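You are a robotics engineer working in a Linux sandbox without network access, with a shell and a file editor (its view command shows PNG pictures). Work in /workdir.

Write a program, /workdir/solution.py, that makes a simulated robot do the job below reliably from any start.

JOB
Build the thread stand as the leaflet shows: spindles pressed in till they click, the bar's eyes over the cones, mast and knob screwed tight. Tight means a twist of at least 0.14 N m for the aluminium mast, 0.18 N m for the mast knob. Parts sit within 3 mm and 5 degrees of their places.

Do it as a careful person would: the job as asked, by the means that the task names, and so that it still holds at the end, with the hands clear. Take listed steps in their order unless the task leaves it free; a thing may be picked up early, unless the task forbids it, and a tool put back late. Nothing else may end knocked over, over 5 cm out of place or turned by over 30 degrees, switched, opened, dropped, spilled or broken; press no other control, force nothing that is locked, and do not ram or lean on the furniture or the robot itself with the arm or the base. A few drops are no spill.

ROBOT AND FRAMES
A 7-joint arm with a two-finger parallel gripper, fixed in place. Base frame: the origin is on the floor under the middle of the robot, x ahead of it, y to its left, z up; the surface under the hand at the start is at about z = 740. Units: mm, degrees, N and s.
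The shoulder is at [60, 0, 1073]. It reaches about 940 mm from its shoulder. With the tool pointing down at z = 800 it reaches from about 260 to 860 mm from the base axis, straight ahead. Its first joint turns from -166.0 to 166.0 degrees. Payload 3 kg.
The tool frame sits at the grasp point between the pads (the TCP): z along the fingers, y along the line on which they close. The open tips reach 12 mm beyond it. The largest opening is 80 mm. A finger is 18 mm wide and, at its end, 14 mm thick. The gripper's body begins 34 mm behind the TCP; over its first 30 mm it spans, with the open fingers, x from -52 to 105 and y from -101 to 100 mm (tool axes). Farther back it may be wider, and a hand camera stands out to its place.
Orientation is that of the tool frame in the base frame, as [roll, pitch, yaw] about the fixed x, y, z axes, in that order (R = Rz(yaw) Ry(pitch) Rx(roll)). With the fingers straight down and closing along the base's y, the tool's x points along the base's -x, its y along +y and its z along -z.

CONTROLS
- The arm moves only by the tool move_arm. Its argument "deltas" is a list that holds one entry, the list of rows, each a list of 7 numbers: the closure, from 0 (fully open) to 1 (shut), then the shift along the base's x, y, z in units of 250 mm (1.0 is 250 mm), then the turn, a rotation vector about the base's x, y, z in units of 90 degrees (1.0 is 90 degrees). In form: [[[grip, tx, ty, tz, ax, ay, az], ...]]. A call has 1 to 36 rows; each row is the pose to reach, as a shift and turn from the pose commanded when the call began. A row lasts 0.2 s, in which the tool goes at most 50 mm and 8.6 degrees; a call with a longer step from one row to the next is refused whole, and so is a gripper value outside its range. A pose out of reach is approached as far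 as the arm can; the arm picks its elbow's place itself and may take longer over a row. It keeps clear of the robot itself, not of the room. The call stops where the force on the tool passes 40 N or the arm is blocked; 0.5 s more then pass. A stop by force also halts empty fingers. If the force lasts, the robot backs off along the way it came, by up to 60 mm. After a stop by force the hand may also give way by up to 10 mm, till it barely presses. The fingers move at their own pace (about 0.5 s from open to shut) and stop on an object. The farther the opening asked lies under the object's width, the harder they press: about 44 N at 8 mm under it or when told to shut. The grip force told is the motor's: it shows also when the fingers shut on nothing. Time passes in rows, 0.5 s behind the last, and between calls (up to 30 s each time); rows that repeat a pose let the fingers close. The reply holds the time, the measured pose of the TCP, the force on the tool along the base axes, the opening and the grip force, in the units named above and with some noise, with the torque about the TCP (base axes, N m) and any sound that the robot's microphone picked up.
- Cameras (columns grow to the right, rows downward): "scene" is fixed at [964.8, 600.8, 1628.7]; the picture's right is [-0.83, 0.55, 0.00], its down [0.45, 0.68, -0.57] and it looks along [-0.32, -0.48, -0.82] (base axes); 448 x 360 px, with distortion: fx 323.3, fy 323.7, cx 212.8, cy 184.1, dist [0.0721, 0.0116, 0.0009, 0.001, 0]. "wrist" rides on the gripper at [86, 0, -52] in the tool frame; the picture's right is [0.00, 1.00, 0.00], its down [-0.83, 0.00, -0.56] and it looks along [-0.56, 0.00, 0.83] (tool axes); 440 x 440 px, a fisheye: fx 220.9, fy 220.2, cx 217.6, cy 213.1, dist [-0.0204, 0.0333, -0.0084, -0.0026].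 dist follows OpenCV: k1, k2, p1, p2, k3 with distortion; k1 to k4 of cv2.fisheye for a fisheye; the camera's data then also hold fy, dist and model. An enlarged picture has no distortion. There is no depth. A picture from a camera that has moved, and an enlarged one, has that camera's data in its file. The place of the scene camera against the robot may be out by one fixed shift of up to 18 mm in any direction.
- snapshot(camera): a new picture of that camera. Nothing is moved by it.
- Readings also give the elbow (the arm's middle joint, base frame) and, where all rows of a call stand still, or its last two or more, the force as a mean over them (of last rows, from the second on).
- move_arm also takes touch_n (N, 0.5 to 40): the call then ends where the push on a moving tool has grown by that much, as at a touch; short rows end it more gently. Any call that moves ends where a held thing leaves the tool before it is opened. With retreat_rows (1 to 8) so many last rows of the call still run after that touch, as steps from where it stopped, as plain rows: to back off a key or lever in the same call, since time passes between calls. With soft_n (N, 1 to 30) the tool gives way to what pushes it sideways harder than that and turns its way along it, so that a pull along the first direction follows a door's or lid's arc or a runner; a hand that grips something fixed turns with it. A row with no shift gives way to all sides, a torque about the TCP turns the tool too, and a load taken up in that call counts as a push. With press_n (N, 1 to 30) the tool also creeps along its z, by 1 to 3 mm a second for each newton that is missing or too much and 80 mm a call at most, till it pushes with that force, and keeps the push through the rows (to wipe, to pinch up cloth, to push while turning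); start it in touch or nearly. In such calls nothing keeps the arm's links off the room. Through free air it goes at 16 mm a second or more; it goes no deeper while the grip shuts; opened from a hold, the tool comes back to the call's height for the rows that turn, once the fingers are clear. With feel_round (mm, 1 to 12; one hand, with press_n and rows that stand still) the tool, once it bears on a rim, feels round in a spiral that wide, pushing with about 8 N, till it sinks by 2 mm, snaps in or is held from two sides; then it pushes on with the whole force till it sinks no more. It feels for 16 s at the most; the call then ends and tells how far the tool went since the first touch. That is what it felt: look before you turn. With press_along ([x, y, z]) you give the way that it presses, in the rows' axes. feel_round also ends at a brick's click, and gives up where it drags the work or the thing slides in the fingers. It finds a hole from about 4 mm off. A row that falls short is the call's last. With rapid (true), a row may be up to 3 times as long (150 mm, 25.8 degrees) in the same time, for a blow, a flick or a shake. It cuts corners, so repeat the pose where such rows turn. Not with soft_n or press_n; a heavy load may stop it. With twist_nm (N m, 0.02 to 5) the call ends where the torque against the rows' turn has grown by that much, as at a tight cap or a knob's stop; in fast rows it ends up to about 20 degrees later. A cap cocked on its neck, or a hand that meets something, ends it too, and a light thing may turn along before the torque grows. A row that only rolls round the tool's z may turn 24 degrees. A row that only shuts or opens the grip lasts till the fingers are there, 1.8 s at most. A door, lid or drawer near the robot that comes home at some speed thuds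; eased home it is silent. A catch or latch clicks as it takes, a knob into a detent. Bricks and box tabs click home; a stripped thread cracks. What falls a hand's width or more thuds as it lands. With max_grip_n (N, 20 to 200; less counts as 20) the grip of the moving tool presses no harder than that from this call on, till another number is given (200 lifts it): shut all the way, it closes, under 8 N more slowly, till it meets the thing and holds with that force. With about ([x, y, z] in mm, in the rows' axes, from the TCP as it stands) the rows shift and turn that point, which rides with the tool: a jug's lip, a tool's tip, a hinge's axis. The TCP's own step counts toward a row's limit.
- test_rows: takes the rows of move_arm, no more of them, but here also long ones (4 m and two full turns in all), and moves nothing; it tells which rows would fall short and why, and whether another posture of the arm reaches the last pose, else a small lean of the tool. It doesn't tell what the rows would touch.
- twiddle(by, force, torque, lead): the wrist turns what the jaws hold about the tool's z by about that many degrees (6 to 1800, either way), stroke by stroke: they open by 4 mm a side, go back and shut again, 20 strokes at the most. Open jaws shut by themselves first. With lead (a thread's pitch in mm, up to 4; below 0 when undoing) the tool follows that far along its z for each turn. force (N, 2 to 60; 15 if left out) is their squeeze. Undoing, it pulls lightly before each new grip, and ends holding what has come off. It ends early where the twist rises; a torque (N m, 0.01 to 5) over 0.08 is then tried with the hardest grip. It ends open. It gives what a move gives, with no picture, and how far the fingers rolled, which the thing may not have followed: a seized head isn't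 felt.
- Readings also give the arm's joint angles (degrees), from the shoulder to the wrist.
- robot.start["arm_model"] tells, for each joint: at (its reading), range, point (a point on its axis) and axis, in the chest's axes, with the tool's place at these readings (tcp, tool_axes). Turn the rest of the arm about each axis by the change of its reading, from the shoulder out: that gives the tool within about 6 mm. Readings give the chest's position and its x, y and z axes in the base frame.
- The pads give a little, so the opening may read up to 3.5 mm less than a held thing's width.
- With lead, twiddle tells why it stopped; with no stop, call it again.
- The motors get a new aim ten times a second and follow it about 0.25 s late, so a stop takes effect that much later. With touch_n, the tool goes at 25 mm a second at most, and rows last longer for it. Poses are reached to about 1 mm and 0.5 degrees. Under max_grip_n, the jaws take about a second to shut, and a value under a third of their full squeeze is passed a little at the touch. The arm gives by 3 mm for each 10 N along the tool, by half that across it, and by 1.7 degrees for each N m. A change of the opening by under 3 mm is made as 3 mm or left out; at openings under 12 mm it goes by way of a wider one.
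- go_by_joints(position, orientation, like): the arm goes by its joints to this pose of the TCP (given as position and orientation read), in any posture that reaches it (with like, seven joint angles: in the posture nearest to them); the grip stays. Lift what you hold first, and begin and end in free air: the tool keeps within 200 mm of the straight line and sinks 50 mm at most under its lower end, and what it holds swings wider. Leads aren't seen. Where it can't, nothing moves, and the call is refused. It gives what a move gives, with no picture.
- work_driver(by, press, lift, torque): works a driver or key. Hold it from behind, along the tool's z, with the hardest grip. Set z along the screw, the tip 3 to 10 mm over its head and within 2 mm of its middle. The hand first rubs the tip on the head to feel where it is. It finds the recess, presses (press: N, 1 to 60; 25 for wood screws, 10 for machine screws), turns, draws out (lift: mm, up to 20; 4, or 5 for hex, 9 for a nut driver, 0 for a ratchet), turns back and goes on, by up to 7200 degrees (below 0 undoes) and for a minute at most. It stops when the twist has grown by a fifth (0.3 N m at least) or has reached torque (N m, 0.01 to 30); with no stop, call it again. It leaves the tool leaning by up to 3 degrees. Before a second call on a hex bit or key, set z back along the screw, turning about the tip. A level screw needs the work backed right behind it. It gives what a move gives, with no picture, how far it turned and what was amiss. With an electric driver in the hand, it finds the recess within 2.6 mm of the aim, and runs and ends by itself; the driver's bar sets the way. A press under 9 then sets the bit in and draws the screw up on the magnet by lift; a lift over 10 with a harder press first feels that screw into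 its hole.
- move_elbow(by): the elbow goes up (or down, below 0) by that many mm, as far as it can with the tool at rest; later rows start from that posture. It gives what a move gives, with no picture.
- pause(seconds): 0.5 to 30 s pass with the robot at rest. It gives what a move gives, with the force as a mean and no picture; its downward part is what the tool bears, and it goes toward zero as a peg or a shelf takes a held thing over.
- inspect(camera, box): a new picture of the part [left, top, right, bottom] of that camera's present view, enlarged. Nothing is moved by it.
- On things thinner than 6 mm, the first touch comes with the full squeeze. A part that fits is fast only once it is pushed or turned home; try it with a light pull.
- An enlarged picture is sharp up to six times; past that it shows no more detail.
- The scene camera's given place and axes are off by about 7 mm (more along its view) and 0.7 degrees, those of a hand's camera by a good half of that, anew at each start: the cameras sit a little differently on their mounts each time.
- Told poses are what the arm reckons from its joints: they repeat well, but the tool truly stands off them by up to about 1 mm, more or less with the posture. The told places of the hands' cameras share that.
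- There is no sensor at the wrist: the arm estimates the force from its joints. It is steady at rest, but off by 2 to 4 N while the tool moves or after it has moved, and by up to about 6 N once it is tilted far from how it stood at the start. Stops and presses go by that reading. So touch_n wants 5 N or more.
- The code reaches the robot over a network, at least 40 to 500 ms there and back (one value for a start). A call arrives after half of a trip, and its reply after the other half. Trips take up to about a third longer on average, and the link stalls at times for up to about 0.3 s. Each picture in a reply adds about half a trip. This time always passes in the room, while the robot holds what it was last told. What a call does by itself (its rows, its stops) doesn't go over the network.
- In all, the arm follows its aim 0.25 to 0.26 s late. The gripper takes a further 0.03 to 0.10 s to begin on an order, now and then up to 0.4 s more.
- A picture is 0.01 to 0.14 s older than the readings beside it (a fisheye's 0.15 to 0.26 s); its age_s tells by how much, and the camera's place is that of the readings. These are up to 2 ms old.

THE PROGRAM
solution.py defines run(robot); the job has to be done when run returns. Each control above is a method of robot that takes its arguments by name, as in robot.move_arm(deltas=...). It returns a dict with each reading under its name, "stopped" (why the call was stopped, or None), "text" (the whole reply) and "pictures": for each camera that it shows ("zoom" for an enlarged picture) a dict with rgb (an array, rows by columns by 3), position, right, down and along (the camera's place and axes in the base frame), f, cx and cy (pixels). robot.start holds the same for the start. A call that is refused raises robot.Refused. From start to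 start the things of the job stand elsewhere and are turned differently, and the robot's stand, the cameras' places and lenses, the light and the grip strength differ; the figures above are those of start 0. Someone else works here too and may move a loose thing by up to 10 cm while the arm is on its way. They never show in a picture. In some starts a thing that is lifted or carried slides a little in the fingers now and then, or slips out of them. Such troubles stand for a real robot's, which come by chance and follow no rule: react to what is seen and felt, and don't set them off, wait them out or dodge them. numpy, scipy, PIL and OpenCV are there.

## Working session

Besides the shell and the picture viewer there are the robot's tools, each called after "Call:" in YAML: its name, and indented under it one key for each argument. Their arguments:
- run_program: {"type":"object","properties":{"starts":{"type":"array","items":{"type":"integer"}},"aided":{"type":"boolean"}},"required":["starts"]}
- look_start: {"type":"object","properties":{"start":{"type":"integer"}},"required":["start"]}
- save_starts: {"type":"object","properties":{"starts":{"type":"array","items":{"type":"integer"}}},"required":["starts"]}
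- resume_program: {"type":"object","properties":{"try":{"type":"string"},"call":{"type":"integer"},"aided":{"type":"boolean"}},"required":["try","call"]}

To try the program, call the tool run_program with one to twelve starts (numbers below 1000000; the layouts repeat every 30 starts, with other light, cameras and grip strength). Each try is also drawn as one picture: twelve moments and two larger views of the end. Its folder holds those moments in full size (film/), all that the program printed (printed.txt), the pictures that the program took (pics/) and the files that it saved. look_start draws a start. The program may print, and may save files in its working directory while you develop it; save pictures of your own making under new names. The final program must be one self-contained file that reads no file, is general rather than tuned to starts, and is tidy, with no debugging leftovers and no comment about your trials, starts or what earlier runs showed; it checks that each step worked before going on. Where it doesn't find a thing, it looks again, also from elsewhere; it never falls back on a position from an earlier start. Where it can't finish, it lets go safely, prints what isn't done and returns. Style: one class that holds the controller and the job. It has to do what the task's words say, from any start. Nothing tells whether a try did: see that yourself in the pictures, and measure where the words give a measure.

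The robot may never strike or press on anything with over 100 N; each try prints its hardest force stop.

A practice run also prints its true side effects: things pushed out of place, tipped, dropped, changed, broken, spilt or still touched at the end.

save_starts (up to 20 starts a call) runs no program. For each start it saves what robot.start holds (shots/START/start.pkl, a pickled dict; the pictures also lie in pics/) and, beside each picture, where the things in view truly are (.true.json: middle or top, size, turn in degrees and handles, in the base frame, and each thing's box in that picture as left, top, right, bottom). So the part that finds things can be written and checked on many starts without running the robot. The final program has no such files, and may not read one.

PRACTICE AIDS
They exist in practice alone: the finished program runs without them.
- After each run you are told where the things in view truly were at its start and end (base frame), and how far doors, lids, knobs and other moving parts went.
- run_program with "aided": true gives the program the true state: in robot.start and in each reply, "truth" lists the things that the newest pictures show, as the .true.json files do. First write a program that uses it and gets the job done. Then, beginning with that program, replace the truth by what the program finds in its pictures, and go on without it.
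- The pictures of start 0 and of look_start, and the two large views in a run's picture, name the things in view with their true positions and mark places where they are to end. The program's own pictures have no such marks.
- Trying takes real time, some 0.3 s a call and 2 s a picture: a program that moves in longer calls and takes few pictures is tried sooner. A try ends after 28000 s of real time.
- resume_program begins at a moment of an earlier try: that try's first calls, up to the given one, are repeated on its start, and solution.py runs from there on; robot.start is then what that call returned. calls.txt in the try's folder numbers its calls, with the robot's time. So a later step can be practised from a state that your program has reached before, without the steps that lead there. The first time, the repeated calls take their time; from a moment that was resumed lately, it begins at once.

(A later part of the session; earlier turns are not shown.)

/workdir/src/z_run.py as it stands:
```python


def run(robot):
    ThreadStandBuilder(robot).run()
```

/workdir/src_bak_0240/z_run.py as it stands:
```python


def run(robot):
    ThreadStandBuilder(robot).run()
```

Call:
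resume_program:
  try: "016_start19"
  call: 273
  aided: true

```text
start 19: the program ran to its end; ended at 916 s after 62 calls; force stops 0; side effects: cone knob is still touched; picture: runs/018_start19/film.png
truly, at the start (base frame, mm): oblong iron foot middle [520.0, 453.0, 757.0], turned 177.0 degrees; cone holder middle [810.0, 221.0, 764.0], turned -78.0 degrees; red thread cone middle [637.0, 106.0, 762.0], turned -35.0 degrees; cone holder middle [675.0, 359.0, 763.0], turned 157.0 degrees; blue thread cone middle [519.0, 370.0, 763.0], turned 105.0 degrees; thread guide bar middle [370.0, 646.0, 760.0], turned 129.0 degrees; wooden spindle middle [328.0, 555.0, 800.0], turned 129.0 degrees; wooden spindle middle [290.0, 601.0, 800.0], turned 129.0 degrees; aluminium mast middle [245.0, 657.0, 844.0], turned 129.0 degrees; mast knob middle [346.0, 602.0, 756.0], turned -89.0 degrees; thread stand leaflet middle [348.0, 253.0, 873.0], turned 134.0 degrees
truly, at the end (base frame, mm): oblong iron foot middle [520.0, 453.0, 757.0], turned 176.0 degrees; cone holder middle [462.0, 456.0, 786.0], turned 114.0 degrees; red thread cone middle [578.0, 448.0, 825.0], turned -154.0 degrees; cone holder middle [578.0, 448.0, 786.0], turned 43.0 degrees; blue thread cone middle [463.0, 456.0, 825.0], turned 154.0 degrees; thread guide bar middle [519.0, 452.0, 941.0], turned -160.0 degrees; wooden spindle middle [462.0, 456.0, 809.0], turned 113.0 degrees; aluminium mast middle [520.0, 453.0, 858.0], turned 119.0 degrees; mast knob middle [520.0, 453.0, 953.0], turned -87.0 degrees; thread stand leaflet middle [348.0, 253.0, 873.0], turned 134.0 degrees; mast board middle [319.0, 637.0, 754.0], turned 129.0 degrees; cone board middle [722.0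, 248.0, 744.0], turned 141.0 degrees
.7 twist -0.02 w44.6 
roll 2.0 yaw -124.0 twist 0.00 w44.6 
roll 3.0 yaw -126.3 twist 0.22 w28.7 {'foot': 176.0, 'bar': -176.0, 'mast': 103.0, 'knob': -103.0}
roll 1.2 yaw -127.5 twist 0.23 w28.7 {'foot': 176.0, 'bar': -178.0, 'mast': 102.0, 'knob': -104.0}
roll 1.2 yaw -128.7 twist 0.28 w28.7 {'foot': 176.0, 'bar': -179.0, 'mast': 100.0, 'knob': -105.0}
roll 1.2 yaw -129.9 twist 0.26 w28.7 {'foot': 176.0, 'bar': -180.0, 'mast': 99.0, 'knob': -106.0}
roll 1.2 yaw -131.1 twist 0.26 w28.7 {'foot': 176.0, 'bar': 179.0, 'mast': 98.0, 'knob': -108.0}
roll 1.2 yaw -132.3 twist 0.23 w28.7 {'foot': 176.0, 'bar': 178.0, 'mast': 97.0, 'knob': -109.0}
roll 1.2 yaw -133.4 twist 0.27 w28.7 {'foot': 176.0, 'bar': 177.0, 'mast': 96.0, 'knob': -110.0}
roll 1.2 yaw -134.3 twist 0.45 w28.7 {'foot': 176.0, 'bar': 176.0, 'mast': 95.0, 'knob': -111.0}
most 0.44598354099103843 {'foot': 176.0, 'bar': 176.0, 'mast': 95.0, 'knob': -111.0}
roll 0.0 yaw -135.3 twist 0.10 w42.9 
roll 2.0 yaw -137.2 twist 0.11 w42.9 
roll 2.0 yaw -139.0 twist 0.09 w42.9 
roll 2.0 yaw -141.0 twist 0.09 w42.9 
roll 2.0 yaw -143.1 twist 0.09 w42.9 
roll 3.0 yaw -145.5 twist 0.48 w29.0 {'foot': 176.0, 'bar': 176.0, 'mast': 95.0, 'knob': -111.0}
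most 0.3895397735356361 {'foot': 176.0, 'bar': 176.0, 'mast': 95.0, 'knob': -111.0}
roll -2.0 yaw -144.8 twist -0.13 w29.0 {'foot': 176.0, 'bar': 178.0, 'mast': 97.0, 'knob': -110.0}
roll -2.0 yaw -142.8 twist -0.18 w29.0 {'foot': 176.0, 'bar': 180.0, 'mast': 99.0, 'knob': -108.0}
roll -2.0 yaw -140.8 twist -0.17 w29.0 {'foot': 176.0, 'bar': -179.0, 'mast': 101.0, 'knob': -106.0}
roll -2.0 yaw -138.6 twist -0.12 w29.0 {'foot': 176.0, 'bar': -176.0, 'mast': 103.0, 'knob': -103.0}
roll -2.0 yaw -136.6 twist -0.13 w29.0 {'foot': 176.0, 'bar': -174.0, 'mast': 105.0, 'knob': -101.0}
roll -2.0 yaw -134.4 twist -0.16 w29.0 {'foot': 176.0, 'bar': -172.0, 'mast': 107.0, 'knob': -99.0}
roll -2.0 yaw -132.6 twist -0.11 w29.0 {'foot': 176.0, 'bar': -171.0, 'mast': 108.0, 'knob': -98.0}
roll -2.0 yaw -130.4 twist -0.19 w29.0 {'foot': 176.0, 'bar': -168.0, 'mast': 111.0, 'knob': -95.0}
roll -2.0 yaw -128.6 twist -0.17 w29.0 {'foot': 176.0, 'bar': -167.0, 'mast': 112.0, 'knob': -93.0}
roll -2.0 yaw -126.5 twist -0.19 w29.0 {'foot': 176.0, 'bar': -165.0, 'mast': 114.0, 'knob': -91.0}
roll -2.0 yaw -124.4 twist -0.15 w29.0 {'foot': 176.0, 'bar': -163.0, 'mast': 117.0, 'knob': -89.0}
roll -2.0 yaw -122.3 twist -0.10 w29.0 {'foot': 176.0, 'bar': -160.0, 'mast': 119.0, 'knob': -87.0}
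```

```bash
cd /workdir && ls && cat build.sh && wc -l src/*.py exp/*.py
```

```text
__pycache__
base.py
build.sh
core.py
exp
mont.py
pics
runs
shots
solution.py
src
src_bak_0240
start0
tmp
#!/bin/bash
# usage: build.sh [experiment tail]
cd /workdir; cat src/[a-y]_*.py > core.py
if [ -n "$1" ]; then cat core.py exp/dev.py "$@" > solution.py; else cat core.py src/z_run.py > solution.py; fi
python3 -m py_compile solution.py
   277 src/a_head.py
   291 src/b_motion.py
    88 src/c_camera.py
   307 src/d_match.py
   166 src/e_find.py
   122 src/f_plan.py
   253 src/g_handle.py
    99 src/h_job.py
     4 src/z_run.py
    46 exp/dev.py
    45 exp/e1.py
    66 exp/e2.py
    26 exp/e3.py
    22 exp/e4.py
    91 exp/job.py
    22 exp/res.py
    16 exp/w0.py
    12 exp/x.py
  1953 total
```

```bash
cd /workdir && cat src/a_head.py src/b_motion.py src/c_camera.py
```

```text
"""Builds the thread stand in the leaflet's order: spindles, mast, holders, cones, bar, knob.

Lengths are in mm, angles in degrees, poses are 4 x 4 matrices in the base frame. A thing's own
frame has its origin in the middle of its underside and z pointing to its top.
"""
import functools
import itertools
from collections import namedtuple

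import cv2
import numpy as np
from scipy.spatial.transform import Rotation

UP = np.array([0.0, 0.0, 1.0])
TABLE = 740.0
BOARD = 8.0

# The foot: its x runs from the red marks to the blue ones.
SOCKET_X, SOCKET_TOP = 58.0, 30.0
# Where parts are kept on their board, the rack. The other board is the tray.
ON_RACK = {'first spindle': (-70, 45, 8), 'second spindle': (-10, 45, 8), 'mast': (62, 45, 8), 'bar': (-25, -45, 16)}

# Bodies for the collision checks: rounds are (x, y, z0, z1, r0, r1), boxes (x0, x1, y0, y1, z0, z1).
ROUNDS = {
    'spindle': [(0, 0, 0, 105, 6, 6)],
    'mast': [(0, 0, 0, 20, 9, 9), (0, 0, 20, 148, 6, 6), (0, 0, 148, 174, 12, 12), (0, 0, 174, 192, 3, 3)],
    'holder': [(0, 0, 0, 3, 28, 28), (0, 0, 3, 32, 17.3, 15)],
    'cone': [(0, 0, 0, 6, 21, 21), (0, 0, 6, 99, 27, 18.7), (0, 0, 99, 105, 11.5, 11.5)],
    'knob': [(0, 0, 0, 16, 15, 15)],
    'foot': [(-58, 0, 16, 30, 13, 13), (58, 0, 16, 30, 13, 13), (0, 0, 16, 22, 12, 12), (0, 0, 22, 35, 4, 4)],
    'rack': [(-70, 45, 8, 23, 13, 13), (-10, 45, 8, 23, 13, 13), (62, 45, 8, 28, 15.5, 15.5)],
}
BOXES = {
    'foot': [(-100, 100, -47.5, 47.5, 0, 16)],
    'bar': [(-70, 70, -10, 10, 0, 8)],
    'tray': [(-100, 100, -85, 85, 0, 8)],
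    'rack': [(-100, 100, -85, 85, 0, 8), (-68, -60, -63, -27, 8, 16), (10, 18, -63, -27, 8, 16)],
}
# The leaflet is a wedge: its printed face rises from y = 0 and leans back along +y.
LEAFLET_HALF, LEAFLET_LEAN, LEAFLET_TOP, LEAFLET_DEPTH = 210.0, 153.0, 265.0, 193.0

# The hand in the tool frame, and one finger from its pad's face outward.
HAND_BOXES = [(-20, 20, -101, 101, -55, -34), (-23, 23, -101, 101, -80, -55), (-26, 26, -101, 103, -112, -80),
              (-13, 13, 44, 103, -128, -112), (-38, 38, -88, -20, -148, -111), (-52, -30, -17, 17, -84, -47),
              (76, 108, -12, 12, -84, -51), (26, 52, -5, 5, -100, -80), (52, 78, -5, 5, -89, -69)]
HAND_ROUNDS = [(0, 0, -160, -111, 45, 45), (0, 0, -111, -94, 32, 32)]
FINGER_BOXES = [(-9, 9, 0, 14, -7, 12), (-10, 10, 8, 21, -17, -7), (-11, 11, 11, 27, -34, -17)]
CAMERA_AT = np.array([86.0, 0.0, -52.0])
CAMERA_ALONG = np.array([-0.5629, 0.0, 0.8265])

# Colours as ranges of log(red / green), log(blue / green) and log(brightness / the picture's median).
COLOURS = {
    'red': (0.45, 9, -0.5, 0.4, -9, 9), 'blue': (-9, 0.1, 0.3, 9, -9, 9), 'yellow': (-0.1, 0.33, -9, -0.55, -9, 9),
    'orange': (0.37, 1.1, -9, -0.55, -9, 9), 'wood': (-0.02, 0.45, -1.0, -0.08, -0.6, 9),
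    'white': (-0.06, 0.17, -0.2, 0.12, -0.05, 9), 'iron': (-0.03, 0.4, -0.3, 0.25, -9, 0.1),
    'metal': (-0.2, 0.3, -0.5, 0.2, -9, 9), 'mat': (-0.4, -0.02, -0.35, 0.1, -9, 9),
}
# What shows of a turned part: rings (z, r), flanks (z0, r0, z1, r1) and belts of colour (z, r, colour).
TURNED = {
    'spindle': ([(105, 5), (104, 6), (1, 6)], [(2, 6, 103, 6)], [(z, 6, 'wood') for z in (25, 50, 75, 100)]),
    'mast': ([(191.3, 2), (174, 12), (151, 12), (18, 9), (0, 9)],
             [(1, 9, 17, 9), (22, 6, 146, 6), (151, 12, 173, 12), (176, 3, 189, 3)],
             [(60, 6, 'metal'), (120, 6, 'metal'), (160, 12, 'metal')]),
    'holder': ([(31.1, 6.5), (32, 13.5), (3, 28), (0.5, 28), (0, 6.5)], [(4, 17.3, 30, 15)],
               [(32, 11, 'white'), (3, 23, 'white'), (0, 20, 'white'), (18, 16, 'white')]),
    'cone': ([(105, 11.5), (105, 10), (98.5, 17.5), (96, 18.7), (7.7, 26.9), (0, 20.8)],
             [(9, 26.9, 95, 18.8), (100, 11.8, 105, 11.5)],
             [(15, 26.4, None), (40, 24, None), (65, 22, None), (90, 19.6, None)]),
    'knob': ([(16, 12.1), (12, 14.7), (0, 14.7), (0, 3)], [(1, 14.9, 11, 14.9)],
             [(16, 8, 'orange'), (6, 15, 'orange'), (0, 10, 'orange')]),
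}
# How a thing may rest, as (tilt of its z, height of its middle), and the slack of its pose about that.
RESTS = {
    'spindle': [(0, 52.5), (90, 6)], 'mast': [(0, 96), (89, 11)], 'holder': [(0, 16), (115, 19), (180, 16)],
    'cone': [(0, 52.5), (95, 22.5), (180, 52.5)], 'knob': [(0, 8), (90, 15), (180, 8)], 'bar': [(0, 4)],
    'foot': [(0, 17.5)], 'tray': [(0, 4)], 'leaflet': [(0, LEAFLET_TOP / 2)],
}
FOUND, SEEN_IN_HAND = 0.27, 0.12
FLAT_SLACK = np.array([5.0, 5, 0, 0, 0, 3])
FREE_SLACK = np.array([4.0, 4, 4, 8, 8, 8])
HELD_SLACK = np.array([0.15, 0.4, 0.5, 0.1, 0.4, 0.1])
SWINGS = 7 * np.sinh(np.arange(-70, 71) * 0.04)

# The steps in the leaflet's order, each with the place of its part on the foot.
SEATS = {
    'first spindle': (-SOCKET_X, 0, 16), 'second spindle': (SOCKET_X, 0, 16), 'mast': (0, 0, 22),
    'first holder': (-SOCKET_X, 0, 30), 'second holder': (SOCKET_X, 0, 30),
    'red cone': (-SOCKET_X, 0, 33), 'blue cone': (SOCKET_X, 0, 33), 'bar': (0, 0, 197), 'knob': (0, 0, 205),
}
# How a part is handled: the points (x, z) to take it at; then, as heights over its seat, where it enters,
# where it is surely in and where the hand stops; last, the play of the fit.
Handling = namedtuple('Handling', 'points entry inside low play')
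HANDLING = {
    'spindle': Handling([(0, 85), (0, 78), (0, 55), (8, 64), (10.5, 64)], 14, 7, 1.3, 1.8),
    'mast': Handling([(0, 168), (0, 160), (0, 120), (4, 120), (6, 120), (4, 160)], 13, 8.5, 5, 1.4),
    'holder': Handling([(0, 28), (0, 32), (0, 22), (0, 12)], 91, 75, 37, 1.8),
    'cone': Handling([(0, 86), (0, 77), (0, 62), (0, 46), (0, 30), (0, 17)], 88, 15, 0, 3.5),
    'bar': Handling([(0, 13.5), (0, 15), (24, 13.5), (-24, 13.5), (48, 14), (-48, 14)], 17, 9, 0, 1.1),
    'knob': Handling([(0, 15), (0, 17.5), (0, 10), (0, 1), (0, -2)], 9, 7.9, 6.5, 1.1),
}
# A part's pose in the tool frame when it was gripped, and the way down in that frame.
Pick = namedtuple('Pick', 'in_hand down')
GRIP_TILTS = (0, 12, 24, 36, 48, 60, 75, 90, 115, 135, 155)
BAR_ROLLS = (0, 8, -8, 15, -15)
# The twist that counts as tight (N m), and the thread's pitch.
THREADS = {'mast': (0.14, 1.25), 'knob': (0.18, 1.0)}
HOVER = 25.0


def unit(v):
    v = np.asarray(v, float)
    return v / (np.linalg.norm(v, axis=-1, keepdims=True) + 1e-12)


def turn(vector):
    """Rotation matrices for rotation vectors in degrees."""
    vector = np.asarray(vector, float)
    return Rotation.from_rotvec(vector.reshape(-1, 3), degrees=True).as_matrix().reshape(vector.shape + (3,))


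def turn_vector(matrix):
    return Rotation.from_matrix(matrix.reshape(-1, 3, 3)).as_rotvec(degrees=True).reshape(matrix.shape[:-1])


def pose(place=(0, 0, 0), axes=np.eye(3)):
    place, axes = np.asarray(place, float), np.asarray(axes, float)
    out = np.zeros(np.broadcast_shapes(place.shape[:-1], axes.shape[:-2]) + (4, 4))
    out[..., :3, :3], out[..., :3, 3], out[..., 3, 3] = axes, place, 1.0
    return out


def shifted(poses, by):
    return pose(poses[..., :3, 3] + by, poses[..., :3, :3])


def apply(poses, points):
    return np.asarray(points, float) @ np.swapaxes(poses[..., :3, :3], -1, -2) + poses[..., None, :3, 3]


def yawed(yaw):
    return turn(np.multiply.outer(yaw, UP))


def tool_axes(yaw, tilt=0.0):
    """The tool pointing down with its x at this yaw, then tilted so that the camera's side rises."""
    return yawed(yaw) @ turn(np.multiply.outer(tilt, [0.0, -1.0, 0.0])) @ np.diag([1.0, -1.0, -1.0])


def swing(start, end):
    """The shortest rotation vector that takes one direction to another."""
    across = np.cross(start, end)
    angle = np.degrees(np.arctan2(np.linalg.norm(across, axis=-1), np.sum(start * end, axis=-1)))
    return unit(across) * angle[..., None]


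def angle_between(a, b):
    return np.degrees(np.arccos(np.clip(np.sum(unit(a) * unit(b), axis=-1), -1, 1)))


def between(a, b, part):
    """Poses that lie these parts of the way from a to b."""
    part = np.asarray(part, float)[..., None]
    return pose(a[:3, 3] + part * (b - a)[:3, 3], turn(part * turn_vector(b[:3, :3] @ a[:3, :3].T)) @ a[:3, :3])


def near(a, b, distance, angle):
    return (np.linalg.norm(a[:3, 3] - b[:3, 3]) < distance
            and np.linalg.norm(turn_vector(a[:3, :3] @ b[:3, :3].T)) < angle)


def skin(boxes=(), rounds=(), gap=8.0):
    """Points on the surface of these bodies."""
    def spread(a, b):
        return np.linspace(a, b, max(2, int(np.ceil(abs(b - a) / gap)) + 1))
    points = []
    for box in boxes:
        grid = np.array(list(itertools.product(*(spread(*box[i:i + 2]) for i in (0, 2, 4)))))
        points.append(grid[(np.isclose(grid, box[0::2]) | np.isclose(grid, box[1::2])).any(axis=1)])
    for x, y, z0, z1, r0, r1 in rounds:
        around = np.linspace(0, 2 * np.pi, max(8, int(2 * np.pi * r0 / gap)), endpoint=False)
        for z in spread(z0, z1):
            r = np.interp(z, (z0, z1), (r0, r1))
            points.append(np.c_[x + r * np.cos(around), y + r * np.sin(around), np.full(len(around), z)])
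    return np.vstack(points)


def grouped(points, splits=6):
    """The points halved again and again into groups of near ones."""
    groups = np.resize(points, (1, -(-len(points) // 2 ** splits) * 2 ** splits, 3))
    for _ in range(splits):
        widest = np.ptp(groups, axis=1).argmax(axis=1)
        order = np.argsort(groups[np.arange(len(groups)), :, widest], axis=1)
        groups = np.take_along_axis(groups, order[..., None], axis=1).reshape(2 * len(groups), -1, 3)
    return groups


def distance_to(kind, points):
    """Signed distance from points in a thing's own frame to its body."""
    def outside(*gaps):
        return np.sqrt(sum(np.maximum(g, 0) ** 2 for g in gaps)) + np.minimum(np.maximum.reduce(gaps), 0)
    x, y, z = np.moveaxis(points, -1, 0)
    if kind == 'leaflet':
        face = (z * LEAFLET_LEAN - y * LEAFLET_TOP) / np.hypot(LEAFLET_LEAN, LEAFLET_TOP)
        return outside(np.abs(x) - LEAFLET_HALF, np.maximum.reduce([face, z - LEAFLET_TOP, y - LEAFLET_DEPTH])) - 4
    gaps = [outside(np.maximum(x0 - x, x - x1), np.maximum(y0 - y, y - y1), np.maximum(z0 - z, z - z1))
            for x0, x1, y0, y1, z0, z1 in BOXES.get(kind, ())]
    gaps += [outside(np.hypot(x - cx, y - cy) - np.interp(z, (z0, z1), (r0, r1)), np.maximum(z0 - z, z - z1))
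             for cx, cy, z0, z1, r0, r1 in ROUNDS.get(kind, ())]
    return np.minimum.reduce(gaps)


def ring(x, y, z, radius, count=16):
    around = np.linspace(0, 2 * np.pi, count, endpoint=False)
    cos, sin, zero = np.cos(around), np.sin(around), np.zeros(count)
    return np.c_[x + radius * cos, y + radius * sin, z + zero, -sin, cos, zero]


def stroke(start, end, gap=6.0):
    """Points and directions along a straight edge."""
    way = np.subtract(end, start)
    count = max(2, int(np.linalg.norm(way) / gap))
    return np.c_[start + np.outer((np.arange(count) + 0.5) / count, way), np.tile(unit(way), (count, 1))]


def oblong(x, y, z, half_x, half_y, gap=6.0, corner=0.0):
    edges = [stroke((x - half_x + corner, y + s * half_y, z), (x + half_x - corner, y + s * half_y, z), gap) for s in (-1, 1)]
    edges += [stroke((x + s * half_x, y - half_y + corner, z), (x + s * half_x, y + half_y - corner, z), gap) for s in (-1, 1)]
    return np.vstack(edges)


def flat_look(kind):
    """The edges (points and directions) and the colour spots of a thing that is not turned."""
    def spots(xs, ys, z, colour):
        return [((x, y, z), colour) for x in xs for y in ys]
    if kind == 'foot':
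        edges = [oblong(x, y, 16, 14, 4, 3.0) for x in (-SOCKET_X, SOCKET_X) for y in (-36, 36)]
        edges += [oblong(0, 0, 13, 100, 47.5, 9.0, 27)]
        edges += [ring(x, 0, SOCKET_TOP, r, 12) for x in (-SOCKET_X, SOCKET_X) for r in (13, 6.5)]
        colours = spots((-66, -50), (-36, 36), 16, 'red') + spots((50, 66), (-36, 36), 16, 'blue')
        colours += spots((-85, -28, 28, 85), (-18, 18), 16, 'iron')
    elif kind == 'bar':
        edges = [oblong(0, 0, 8, 70, 10, 4.0), ring(0, 0, 8, 3.5)]
        edges += [ring(x, 0, 8, r, 12) for x in (-SOCKET_X, SOCKET_X) for r in (4, 6)]
        colours = spots((-45, -30, -15, 15, 30, 45), (-4, 4), 8, 'yellow')
    elif kind == 'leaflet':
        corners = [[(x, 0, 1), (x, LEAFLET_LEAN, LEAFLET_TOP)] for x in (-LEAFLET_HALF, LEAFLET_HALF)]
        edges = [stroke(*side, 10.0) for side in corners] + [stroke(*side, 10.0) for side in zip(*corners)]
        colours = [spot for part in (0.03, 0.25, 0.5, 0.75, 0.97) for spot in
                   spots((-200, -140, -60, 60, 140, 200), [part * LEAFLET_LEAN], part * LEAFLET_TOP, 'white')]
    else:
        edges = [oblong(0, 0, BOARD, 100, 85, 9.0)]
        colours = spots((-90, -35, 30, 90), (-76, -10, 20, 76), BOARD, 'wood')
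    return np.vstack(edges), colours


def turned_look(kind, eye):
    """The same for a turned part, seen from an eye in the plane of its x and z."""
    rings, flanks, belts = TURNED[kind]
    edges = [ring(0, 0, z, r, int(12 + r)) for z, r in rings]
    for z0, r0, z1, r1 in flanks:
        cos = np.clip((r0 + (r1 - r0) / (z1 - z0) * (eye[2] - z0)) / eye[0], -1, 1)
        for sin in np.sqrt(1 - cos ** 2) * np.array([-1, 1]):
            edge = stroke((r0 * cos, r0 * sin, z0), (r1 * cos, r1 * sin, z1), 4.0)
            edges.append(edge * (1, 1, 1, *[sin != 0] * 3))
    return np.vstack(edges), [(point[:3], colour) for z, r, colour in belts for point in ring(0, 0, z, r, 7)]


def bearing_of(vector):
    return np.degrees(np.arctan2(vector[..., 1], vector[..., 0]))


def kind_of(name):
    return name.split()[-1]


class Setback(Exception):
    """A step did not work as planned; it may be tried again."""


class ThreadStandBuilder:

    def __init__(self, robot):
        self.robot = robot
        self.reading = robot.start
        self.aim = self.tool
        self.heard = ''
        model = robot.start['arm_model']
        chest = pose(robot.start['chest position'], np.array(robot.start['chest axes']).T)
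        self.joint_zero = np.array(model['at'], float)
        self.joint_range = np.array(model['range'], float)
        self.joint_points = apply(chest, model['point'])
        self.joint_axes = unit(np.array(model['axis']) @ chest[:3, :3].T)
        self.tool_zero = chest @ pose(model['tcp'], Rotation.from_matrix(np.array(model['tool_axes']).T).as_matrix())
        self.hand_skin = skin(HAND_BOXES, HAND_ROUNDS)
        self.finger_skin = skin(FINGER_BOXES, gap=6.0)
        self.closure = float(np.clip(1 - robot.start['gripper_width'] / 80, 0, 1))
        self.camera_error = np.zeros(6)
        self.floor = TABLE + LEAFLET_TOP
        self.overviews = []
        self.first_overviews = []
        self.ruled_out = []
        self.calibrated = False
        self.looks = {}
        self.things = {}
        self.held = None
        self.in_hand = None
        self.picked = None
        self.misses = 0
        self.built = []
        self.lenses = {camera: self.view_of(picture, camera == 'wrist')
                       for camera, picture in robot.start['pictures'].items()}
< truncated lines 312-390 >
...ound(self):
        """The things that are not in the hand."""
        return {name: where for name, where in self.things.items() if name != self.held}

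    def clearance(self, tools, joints=None, opening=None, load=None, things=None, cap=30.0):
        """For each tool pose, the gap from hand, load (points in the tool frame) and arm to all around."""
        finger = self.finger_skin + (0, (self.opening if opening is None else opening) / 2, 0)
        own = np.vstack([self.hand_skin, finger, finger * (1, -1, 1)] + ([] if load is None else [load]))
        groups = grouped(own)
        middles = groups.mean(axis=1)
        centres, radii = apply(tools, middles), np.linalg.norm(groups - middles[:, None], axis=2).max(axis=1)
        gaps = np.minimum(cap, (tools[:, 2, :3] @ own.T).min(axis=1) + tools[:, 2, 3] - self.floor)
        if joints is not None:
            balls, sizes = self.arm_balls(joints)
            gaps = np.minimum(gaps, (balls[..., 2] - sizes).min(axis=1) - self.floor)
            centres, radii = np.concatenate([centres, balls], axis=1), np.r_[radii, sizes]
        for name, where in (self.around() if things is None else things).items():
            kind, back = kind_of(name), np.linalg.inv(where)
            low, high = self.bounds(kind)
            local = apply(back, centres)
            outside = np.maximum.reduce(np.moveaxis(np.maximum(low - local, local - high), -1, 0))
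            rows, columns = np.nonzero(outside < radii + gaps[:, None])
            if not len(rows):
                continue
            apart, hand = distance_to(kind, local[rows, columns]) - radii[columns], columns < len(groups)
            hand &= apart < gaps[rows]
            apart[hand] = distance_to(kind, apply(back @ tools[rows[hand]], groups[columns[hand]])).min(axis=1)
            np.minimum.at(gaps, rows, apart)
        return gaps

    @staticmethod
    @functools.cache
    def bounds(kind):
        if kind == 'leaflet':
            return np.array([-LEAFLET_HALF, 0, 0]) - 8, np.array([LEAFLET_HALF, LEAFLET_DEPTH, LEAFLET_TOP]) + 8
        boxes = list(BOXES.get(kind, ())) + [(x - r, x + r, y - r, y + r, z0, z1)
                                             for x, y, z0, z1, r, _ in ROUNDS.get(kind, ())]
        return np.min(boxes, axis=0)[0::2], np.max(boxes, axis=0)[1::2]

    def arm_balls(self, joints):
        """Balls that enclose the arm from the elbow to the flange."""
        tools, points, directions = self.forward(joints)
        elbow, wrist, along, side = points[:, 3], points[:, 5], directions[:, 4], directions[:, 5]
        housing = [tools[:, :3, 3] - back * tools[:, :3, 2] for back in (180, 207, 235)]
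        balls = [(centre, 50) for centre in housing]
        balls += [(elbow + aside * directions[:, 3], 60) for aside in (-58, -20, 20, 58)]
        balls += [((housing[1] + wrist) / 2, 56)]
        balls += [(wrist - back * along + aside * side, size) for back, aside, size in
                  ((0, 0, 58), (0, 70, 58), (60, 82, 46), (115, 80, 46), (170, 55, 54), (215, 15, 60), (260, 0, 60),
                   (305, 0, 60))]
        return np.stack([centre for centre, _ in balls], axis=1), np.array([size for _, size in balls], float)

    @staticmethod
    def skin_of(name):
        return skin(BOXES.get(kind_of(name), ()), ROUNDS.get(kind_of(name), ()))

    def width_in(self, name, in_hand, margin=0.0):
        """How wide a part is between the pads, or within a margin about them."""
        x, y, z = apply(in_hand, skin(BOXES.get(kind_of(name), ()), ROUNDS.get(kind_of(name), ()), gap=3.0)).T
        return 2 * np.abs(y[(np.abs(x) < 9 + margin) & (np.abs(z - 3) < 9 + margin)]).max(initial=0)

    def opening_for(self, name, in_hand):
        return min(80.0, self.width_in(name, in_hand, 2.0) + 13)

    def load_points(self):
        """The held thing's surface in the tool frame."""
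        return apply(self.in_hand, self.skin_of(self.held)) if self.held else None

    # ------------------------------------------------------------------ moving

    def line(self, start, end, spin=0, step=40.0, turn_step=7.5):
        """Poses from start (left out) to end; spin adds whole turns of yaw to the shorter way round."""
        (lean0, yaw0), (lean1, yaw1) = self.split(start), self.split(end)
        yaw = (yaw1 - yaw0 + 180) % 360 - 180 + 360 * spin
        shift = end[:3, 3] - start[:3, 3]
        count = max(np.linalg.norm(shift) / step, (abs(yaw) + np.linalg.norm(lean1 - lean0)) / turn_step, 1)
        part = np.linspace(0, 1, int(np.ceil(count)) + 1)[1:]
        return pose(start[:3, 3] + part[:, None] * shift,
                    turn(lean0 + part[:, None] * (lean1 - lean0)) @ tool_axes(yaw0 + part * yaw))

    def run_rows(self, poses, **options):
        """Drives the tool through these poses, easing into the last. Gives the reason if it was stopped.

        Rows count from the pose last commanded, which is kept in self.aim and checked against the readings.
        """
        if not options:
            before = poses[-2] if len(poses) > 1 else self.aim
            poses = np.concatenate([poses[:-1], between(before, poses[-1], [0.6, 0.85, 0.95, 0.985, 1.0])])
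        poses = np.concatenate([poses, poses[-1:]])
        for chunk in np.array_split(poses, 1 + len(poses) // 20):
            rows = np.c_[np.full(len(chunk), self.closure), (chunk - self.aim)[:, :3, 3] / 250,
                         turn_vector(chunk[:, :3, :3] @ self.aim[:3, :3].T) / 90]
            stopped = self.call('move_arm', deltas=[rows.tolist()], **options)['stopped']
            if stopped:
                return stopped
            self.aim = chunk[-1]
        if np.linalg.norm(self.reading['force']) < 4.5:
            self.aim = between(self.aim, self.tool, 0.25 if near(self.aim, self.tool, 1.8, 0.8) else 0.9)
        return None

    def slide(self, goal, step=15.0, **options):
        """A straight move that may end at a touch. Gives the reason if it was stopped."""
        return self.run_rows(self.line(self.aim, goal, step=step, turn_step=5.0), **options)

    def set_opening(self, width, **options):
        self.closure = float(np.clip(1 - width / 80, 0, 1))
        return self.call('move_arm', deltas=[[[self.closure] + [0.0] * 6] * 2], **options)

    def routes(self, start, goal):
        """Corner poses of ways from start to goal, the low and short ones first."""
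        low = min(start[2, 3], goal[2, 3])
        outward = np.zeros(3)
        if 'leaflet' in self.things:
            outward = -self.things['leaflet'][:3, 1]
        yield [goal], 0
        for height in (low + 30, low + 70, low + 120, low + 180, 1080, 1160, 1240):
            above = [shifted(end, UP * max(0, height - end[2, 3])) for end in (start, goal)]
            yield above + [goal], 1
            for push in (70, 140):
                yield [above[0]] + [shifted(end, outward * push) for end in above] + [above[1], goal], 2
            for pull in (70, 160):
                inner = [shifted(end, -pull * unit(end[:3, 3] * (1, 1, 0))) for end in above]
                yield inner + [goal], 1

    def find_way(self, goal):
        """Rows to the goal that keep clear of all things and of the joints' limits, or None."""
        start, load = self.aim, self.load_points()
        goal_joints, _ = self.postures(goal[None])
        ends = self.clearance(np.array([start, goal]), np.array([self.joints, goal_joints[0]]), load=load)
        start_room = self.converge(self.joints[None], start[None], 1)[1][0]
        turn_needed = (self.split(goal)[1] - self.split(start)[1] + 180) % 360 - 180
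        change = goal_joints[0] - self.joints
        spin = int(np.round((change[0] + change[2] - change[6] - turn_needed) / 360))
        for (most, slope), (corners, turning_leg) in itertools.product(((20, 0.05), (8, 0)), self.routes(start, goal)):
            corners = [start] + corners
            legs = [self.line(a, b, spin * (i == turning_leg), 30.0 if self.held else 45.0)
                    for i, (a, b) in enumerate(zip(corners, corners[1:]))
                    if not np.allclose(a, b, atol=0.01) or (spin and i == turning_leg)]
            if not legs:
                return goal[None]
            rows = np.concatenate(legs)
            fine = np.concatenate([self.line(a, b, step=12.0, turn_step=4.0) for a, b in zip([start, *rows], rows)])

            def wanted(poses):
                away = [np.linalg.norm(poses[:, :3, 3] - end[:3, 3], axis=1) for end in (start, goal)]
                return np.minimum(most, np.minimum(*(gap - 1.5 + slope * d for gap, d in zip(ends, away))))
            if (self.clearance(fine, load=load) < wanted(fine)).any():
                continue
            joints = [self.joints]
            for row in rows:
                after, room = self.converge(joints[-1][None], row[None], 2)
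                if room[0] < min(3, start_room - 1):
                    break
                joints.append(after[0])
            else:
                if (self.clearance(rows, np.array(joints[1:]), load=load) >= wanted(rows) - 3).all():
                    return rows
        return None

    def lift_elbow(self, swivel=8.0):
        """Brings the elbow back to the top if it has swung aside by more than this."""
        if abs(self.joints[2]) > swivel:
            self.call('move_elbow', by=150)

    def travel(self, goal):
        """Takes the tool to a pose in free air."""
        self.lift_elbow(30)
        rows = self.find_way(goal)
        if rows is None:
            self.lift_elbow(0)
            rows = self.find_way(goal)
        if rows is None:
            raise Setback('no clear way')
        self.follow(rows)

    def follow(self, rows):
        stopped = self.run_rows(rows)
        if stopped:
            raise Setback(f'stopped on the way: {stopped}')

    # ------------------------------------------------------------------ pictures

    def view_of(self, picture, wrist):
        view = {key: picture[key] for key in ('f', 'cx', 'cy')}
        view.update(rgb=np.asarray(picture['rgb']), eye=np.array(picture['position'], float),
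                    axes=unit([picture[key] for key in ('right', 'down', 'along')]),
                    fy=picture.get('fy', picture['f']), model=picture.get('model'), dist=picture.get('dist'),
                    tool=self.tool if wrist else None, opening=self.opening, maps={})
        return view

    def snapshot(self, camera='wrist'):
        return self.view_of(self.call('snapshot', camera=camera)['pictures'][camera], camera == 'wrist')

    def close_up(self, place, size, camera='wrist'):
        """An enlarged picture that shows about `size` mm around a place."""
        lens = self.lenses[camera]
        if camera == 'wrist':
            moved = self.tool @ np.linalg.inv(lens['tool'])
            lens = dict(lens, eye=apply(moved, [lens['eye']])[0], axes=lens['axes'] @ moved[:3, :3].T, tool=self.tool)
        middle, distance = self.project(lens, np.asarray(place, float))
        height, width = lens['rgb'].shape[:2]
        half = np.clip(np.arctan(size / 2 / distance) * lens['f'], 36, 140)
        middle = np.clip(middle, half, np.array([width, height]) - half)
        box = [int(round(v)) for v in (*(middle - half), *(middle + half))]
        return self.view_of(self.call('inspect', camera=camera, box=box)['pictures']['zoom'], camera == 'wrist')

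    def true_camera(self, view, error=None):
        """A view's eye and axes, with the hand camera's mounting error taken out."""
        if view['tool'] is None:
            return view['eye'], view['axes']
        error, tool = self.camera_error if error is None else error, view['tool'][:3, :3]
        return view['eye'] + tool @ error[:3], view['axes'] @ turn(tool @ error[3:]).T

    def project(self, view, points, error=None):
        """Pixels of points, and their distances from the camera."""
        eye, axes = self.true_camera(view, error)
        x, y, z = np.moveaxis((points - eye) @ axes.T, -1, 0)
        off_axis, k = np.hypot(x, y) + 1e-9, view['dist']
        if view['model'] == 'fisheye':
            angle = np.minimum(np.arctan2(off_axis, z), 1.5)
            scale = angle * np.polyval([*k[::-1], 1], angle ** 2) / off_axis
        else:
            scale = 1 / np.maximum(z, 0.2 * off_axis)
            if view['model']:
                scale = scale * np.polyval([k[4], k[1], k[0], 1], np.minimum((off_axis * scale) ** 2, 1.5))
        pixels = np.stack([view['f'] * x * scale + view['cx'], view['fy'] * y * scale + view['cy']], axis=-1)
        return pixels, np.hypot(off_axis, z)

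    def hidden(self, points, eye, bodies, depth=1.0):
        """Which points lie behind one of these (kind, pose) bodies, seen from the eye(s)."""
        reach = np.linalg.norm(eye - points, axis=-1, keepdims=True)
        steps = np.minimum(np.r_[2:20:2, 20:100:4, 100:340:8], reach - 25)
        rays = points[..., None, :] + steps[..., None] * ((eye - points) / reach)[..., None, :]
        covered = np.zeros(rays.shape[:-1], bool)
        for kind, where in bodies:
            local = (rays - where[:3, 3]) @ where[:3, :3]
            low, high = self.bounds(kind)
            near = ((local > low) & (local < high)).all(axis=-1)
            if near.any():
                covered[near] |= distance_to(kind, local[near]) < -depth
        return covered.any(axis=-1)

    def bodies(self, *but):
        return [(kind_of(name), where) for name, where in self.things.items() if name not in but]

    def go_to_view(self, place, name=None, others=(), distance=230.0, tilts=(0, 17, 34), yaw_apart=0):
        """Aims the hand camera at a place, from a side that adds to the other views."""
        grid = np.array(list(itertools.product(np.arange(0, 360, 15.0), tilts, (1.0, 1.25, 1.6))))
        axes = tool_axes(grid[:, 0], grid[:, 1])
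        eyes = place - (distance * grid[:, 2:]) * (axes @ CAMERA_ALONG)
        goals = pose(eyes - axes @ CAMERA_AT, axes)
        joints, room = self.postures(goals)
        merit = -np.abs(joints - self.joints).sum(axis=1) / 100 - 4 * grid[:, 2]
        if name in SEATS:
            merit -= grid[:, 1] / 15
        for view in others:
            merit += np.minimum(angle_between(view['eye'] - place, eyes - place), 42) / 6
            merit += np.minimum(angle_between(view['tool'][:3, 0] * (1, 1, 0), axes[..., 0] * (1, 1, 0)), yaw_apart) / 10
        around = place + skin(rounds=[(0, 0, 0, 8, 14, 14)], gap=12.0)
        good = np.flatnonzero(room > 8)
        good = good[self.clearance(goals[good], joints[good], load=self.load_points()) > 22]
        merit[good] -= 12 * self.hidden(around[None], eyes[good, None], self.bodies(name, self.held)).mean(axis=1)
        for best in good[np.argsort(-merit[good])][:12]:
            rows = self.find_way(goals[best])
            if rows is not None:
                return self.follow(rows)
        raise Setback('no place to look from')
```

```bash
cd /workdir && sed -n 1,85p src/b_motion.py
```

```text
class ThreadStandBuilder:

    def __init__(self, robot):
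        self.robot = robot
        self.reading = robot.start
        self.aim = self.tool
        self.heard = ''
        model = robot.start['arm_model']
        chest = pose(robot.start['chest position'], np.array(robot.start['chest axes']).T)
        self.joint_zero = np.array(model['at'], float)
        self.joint_range = np.array(model['range'], float)
        self.joint_points = apply(chest, model['point'])
        self.joint_axes = unit(np.array(model['axis']) @ chest[:3, :3].T)
        self.tool_zero = chest @ pose(model['tcp'], Rotation.from_matrix(np.array(model['tool_axes']).T).as_matrix())
        self.hand_skin = skin(HAND_BOXES, HAND_ROUNDS)
        self.finger_skin = skin(FINGER_BOXES, gap=6.0)
        self.closure = float(np.clip(1 - robot.start['gripper_width'] / 80, 0, 1))
        self.camera_error = np.zeros(6)
        self.floor = TABLE + LEAFLET_TOP
        self.overviews = []
        self.first_overviews = []
        self.ruled_out = []
        self.calibrated = False
        self.looks = {}
        self.things = {}
        self.held = None
        self.in_hand = None
        self.picked = None
        self.misses = 0
        self.built = []
        self.lenses = {camera: self.view_of(picture, camera == 'wrist')
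                       for camera, picture in robot.start['pictures'].items()}

    # ------------------------------------------------------------------ readings

    def call(self, control, **arguments):
        reply = getattr(self.robot, control)(**arguments)
        if 'position' in reply:
            self.reading = reply
        self.heard += ' '.join(line for line in reply['text'].splitlines() if line.startswith('heard'))
        if self.held:
            self.things[self.held] = self.tool @ self.in_hand
        if control == 'twiddle':
            self.closure = float(np.clip(1 - self.opening / 80, 0, 1))
        if control == 'twiddle' or reply.get('stopped') or 'press_n' in arguments:
            self.aim = self.tool
        return reply

    @property
    def tool(self):
        axes = Rotation.from_euler('xyz', self.reading['orientation'], degrees=True).as_matrix()
        return pose(self.reading['position'], axes)

    @property
    def joints(self):
        return np.array(self.reading['joint angles'], float)

    @property
    def opening(self):
        return self.reading['gripper_width']

    # ------------------------------------------------------------------ kinematics

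    def forward(self, joints):
        """The tool's poses and the joints' points and axes, for rows of joint angles."""
        angles = np.radians(joints - self.joint_zero)
        axes, shift = np.tile(np.eye(3), (len(joints), 1, 1)), np.zeros((len(joints), 3))
        points, directions = np.empty((2, len(joints), 7, 3))
        for i, (point, (x, y, z)) in enumerate(zip(self.joint_points, self.joint_axes)):
            points[:, i], directions[:, i] = axes @ point + shift, axes @ (x, y, z)
            cross, angle = np.array([[0, -z, y], [z, 0, -x], [-y, x, 0]]), angles[:, i, None, None]
            axes = axes @ (np.eye(3) + np.sin(angle) * cross + (1 - np.cos(angle)) * (cross @ cross))
            shift = points[:, i] - axes @ point
        return pose(shift, axes) @ self.tool_zero, points, directions

    def converge(self, joints, goals, rounds, elbow_up=False):
        """Takes the least joint motion toward the goals, as the arm does. Gives joints and their room."""
        for _ in range(rounds + 1):
            tools, points, directions = self.forward(joints)
            miss = np.c_[(goals[:, :3, 3] - tools[:, :3, 3]) / 1000,
                         np.radians(turn_vector(goals[:, :3, :3] @ np.swapaxes(tools[:, :3, :3], 1, 2)))]
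            slopes = np.concatenate([np.cross(directions, tools[:, None, :3, 3] - points) / 1000, directions], axis=2)
            if elbow_up:
```

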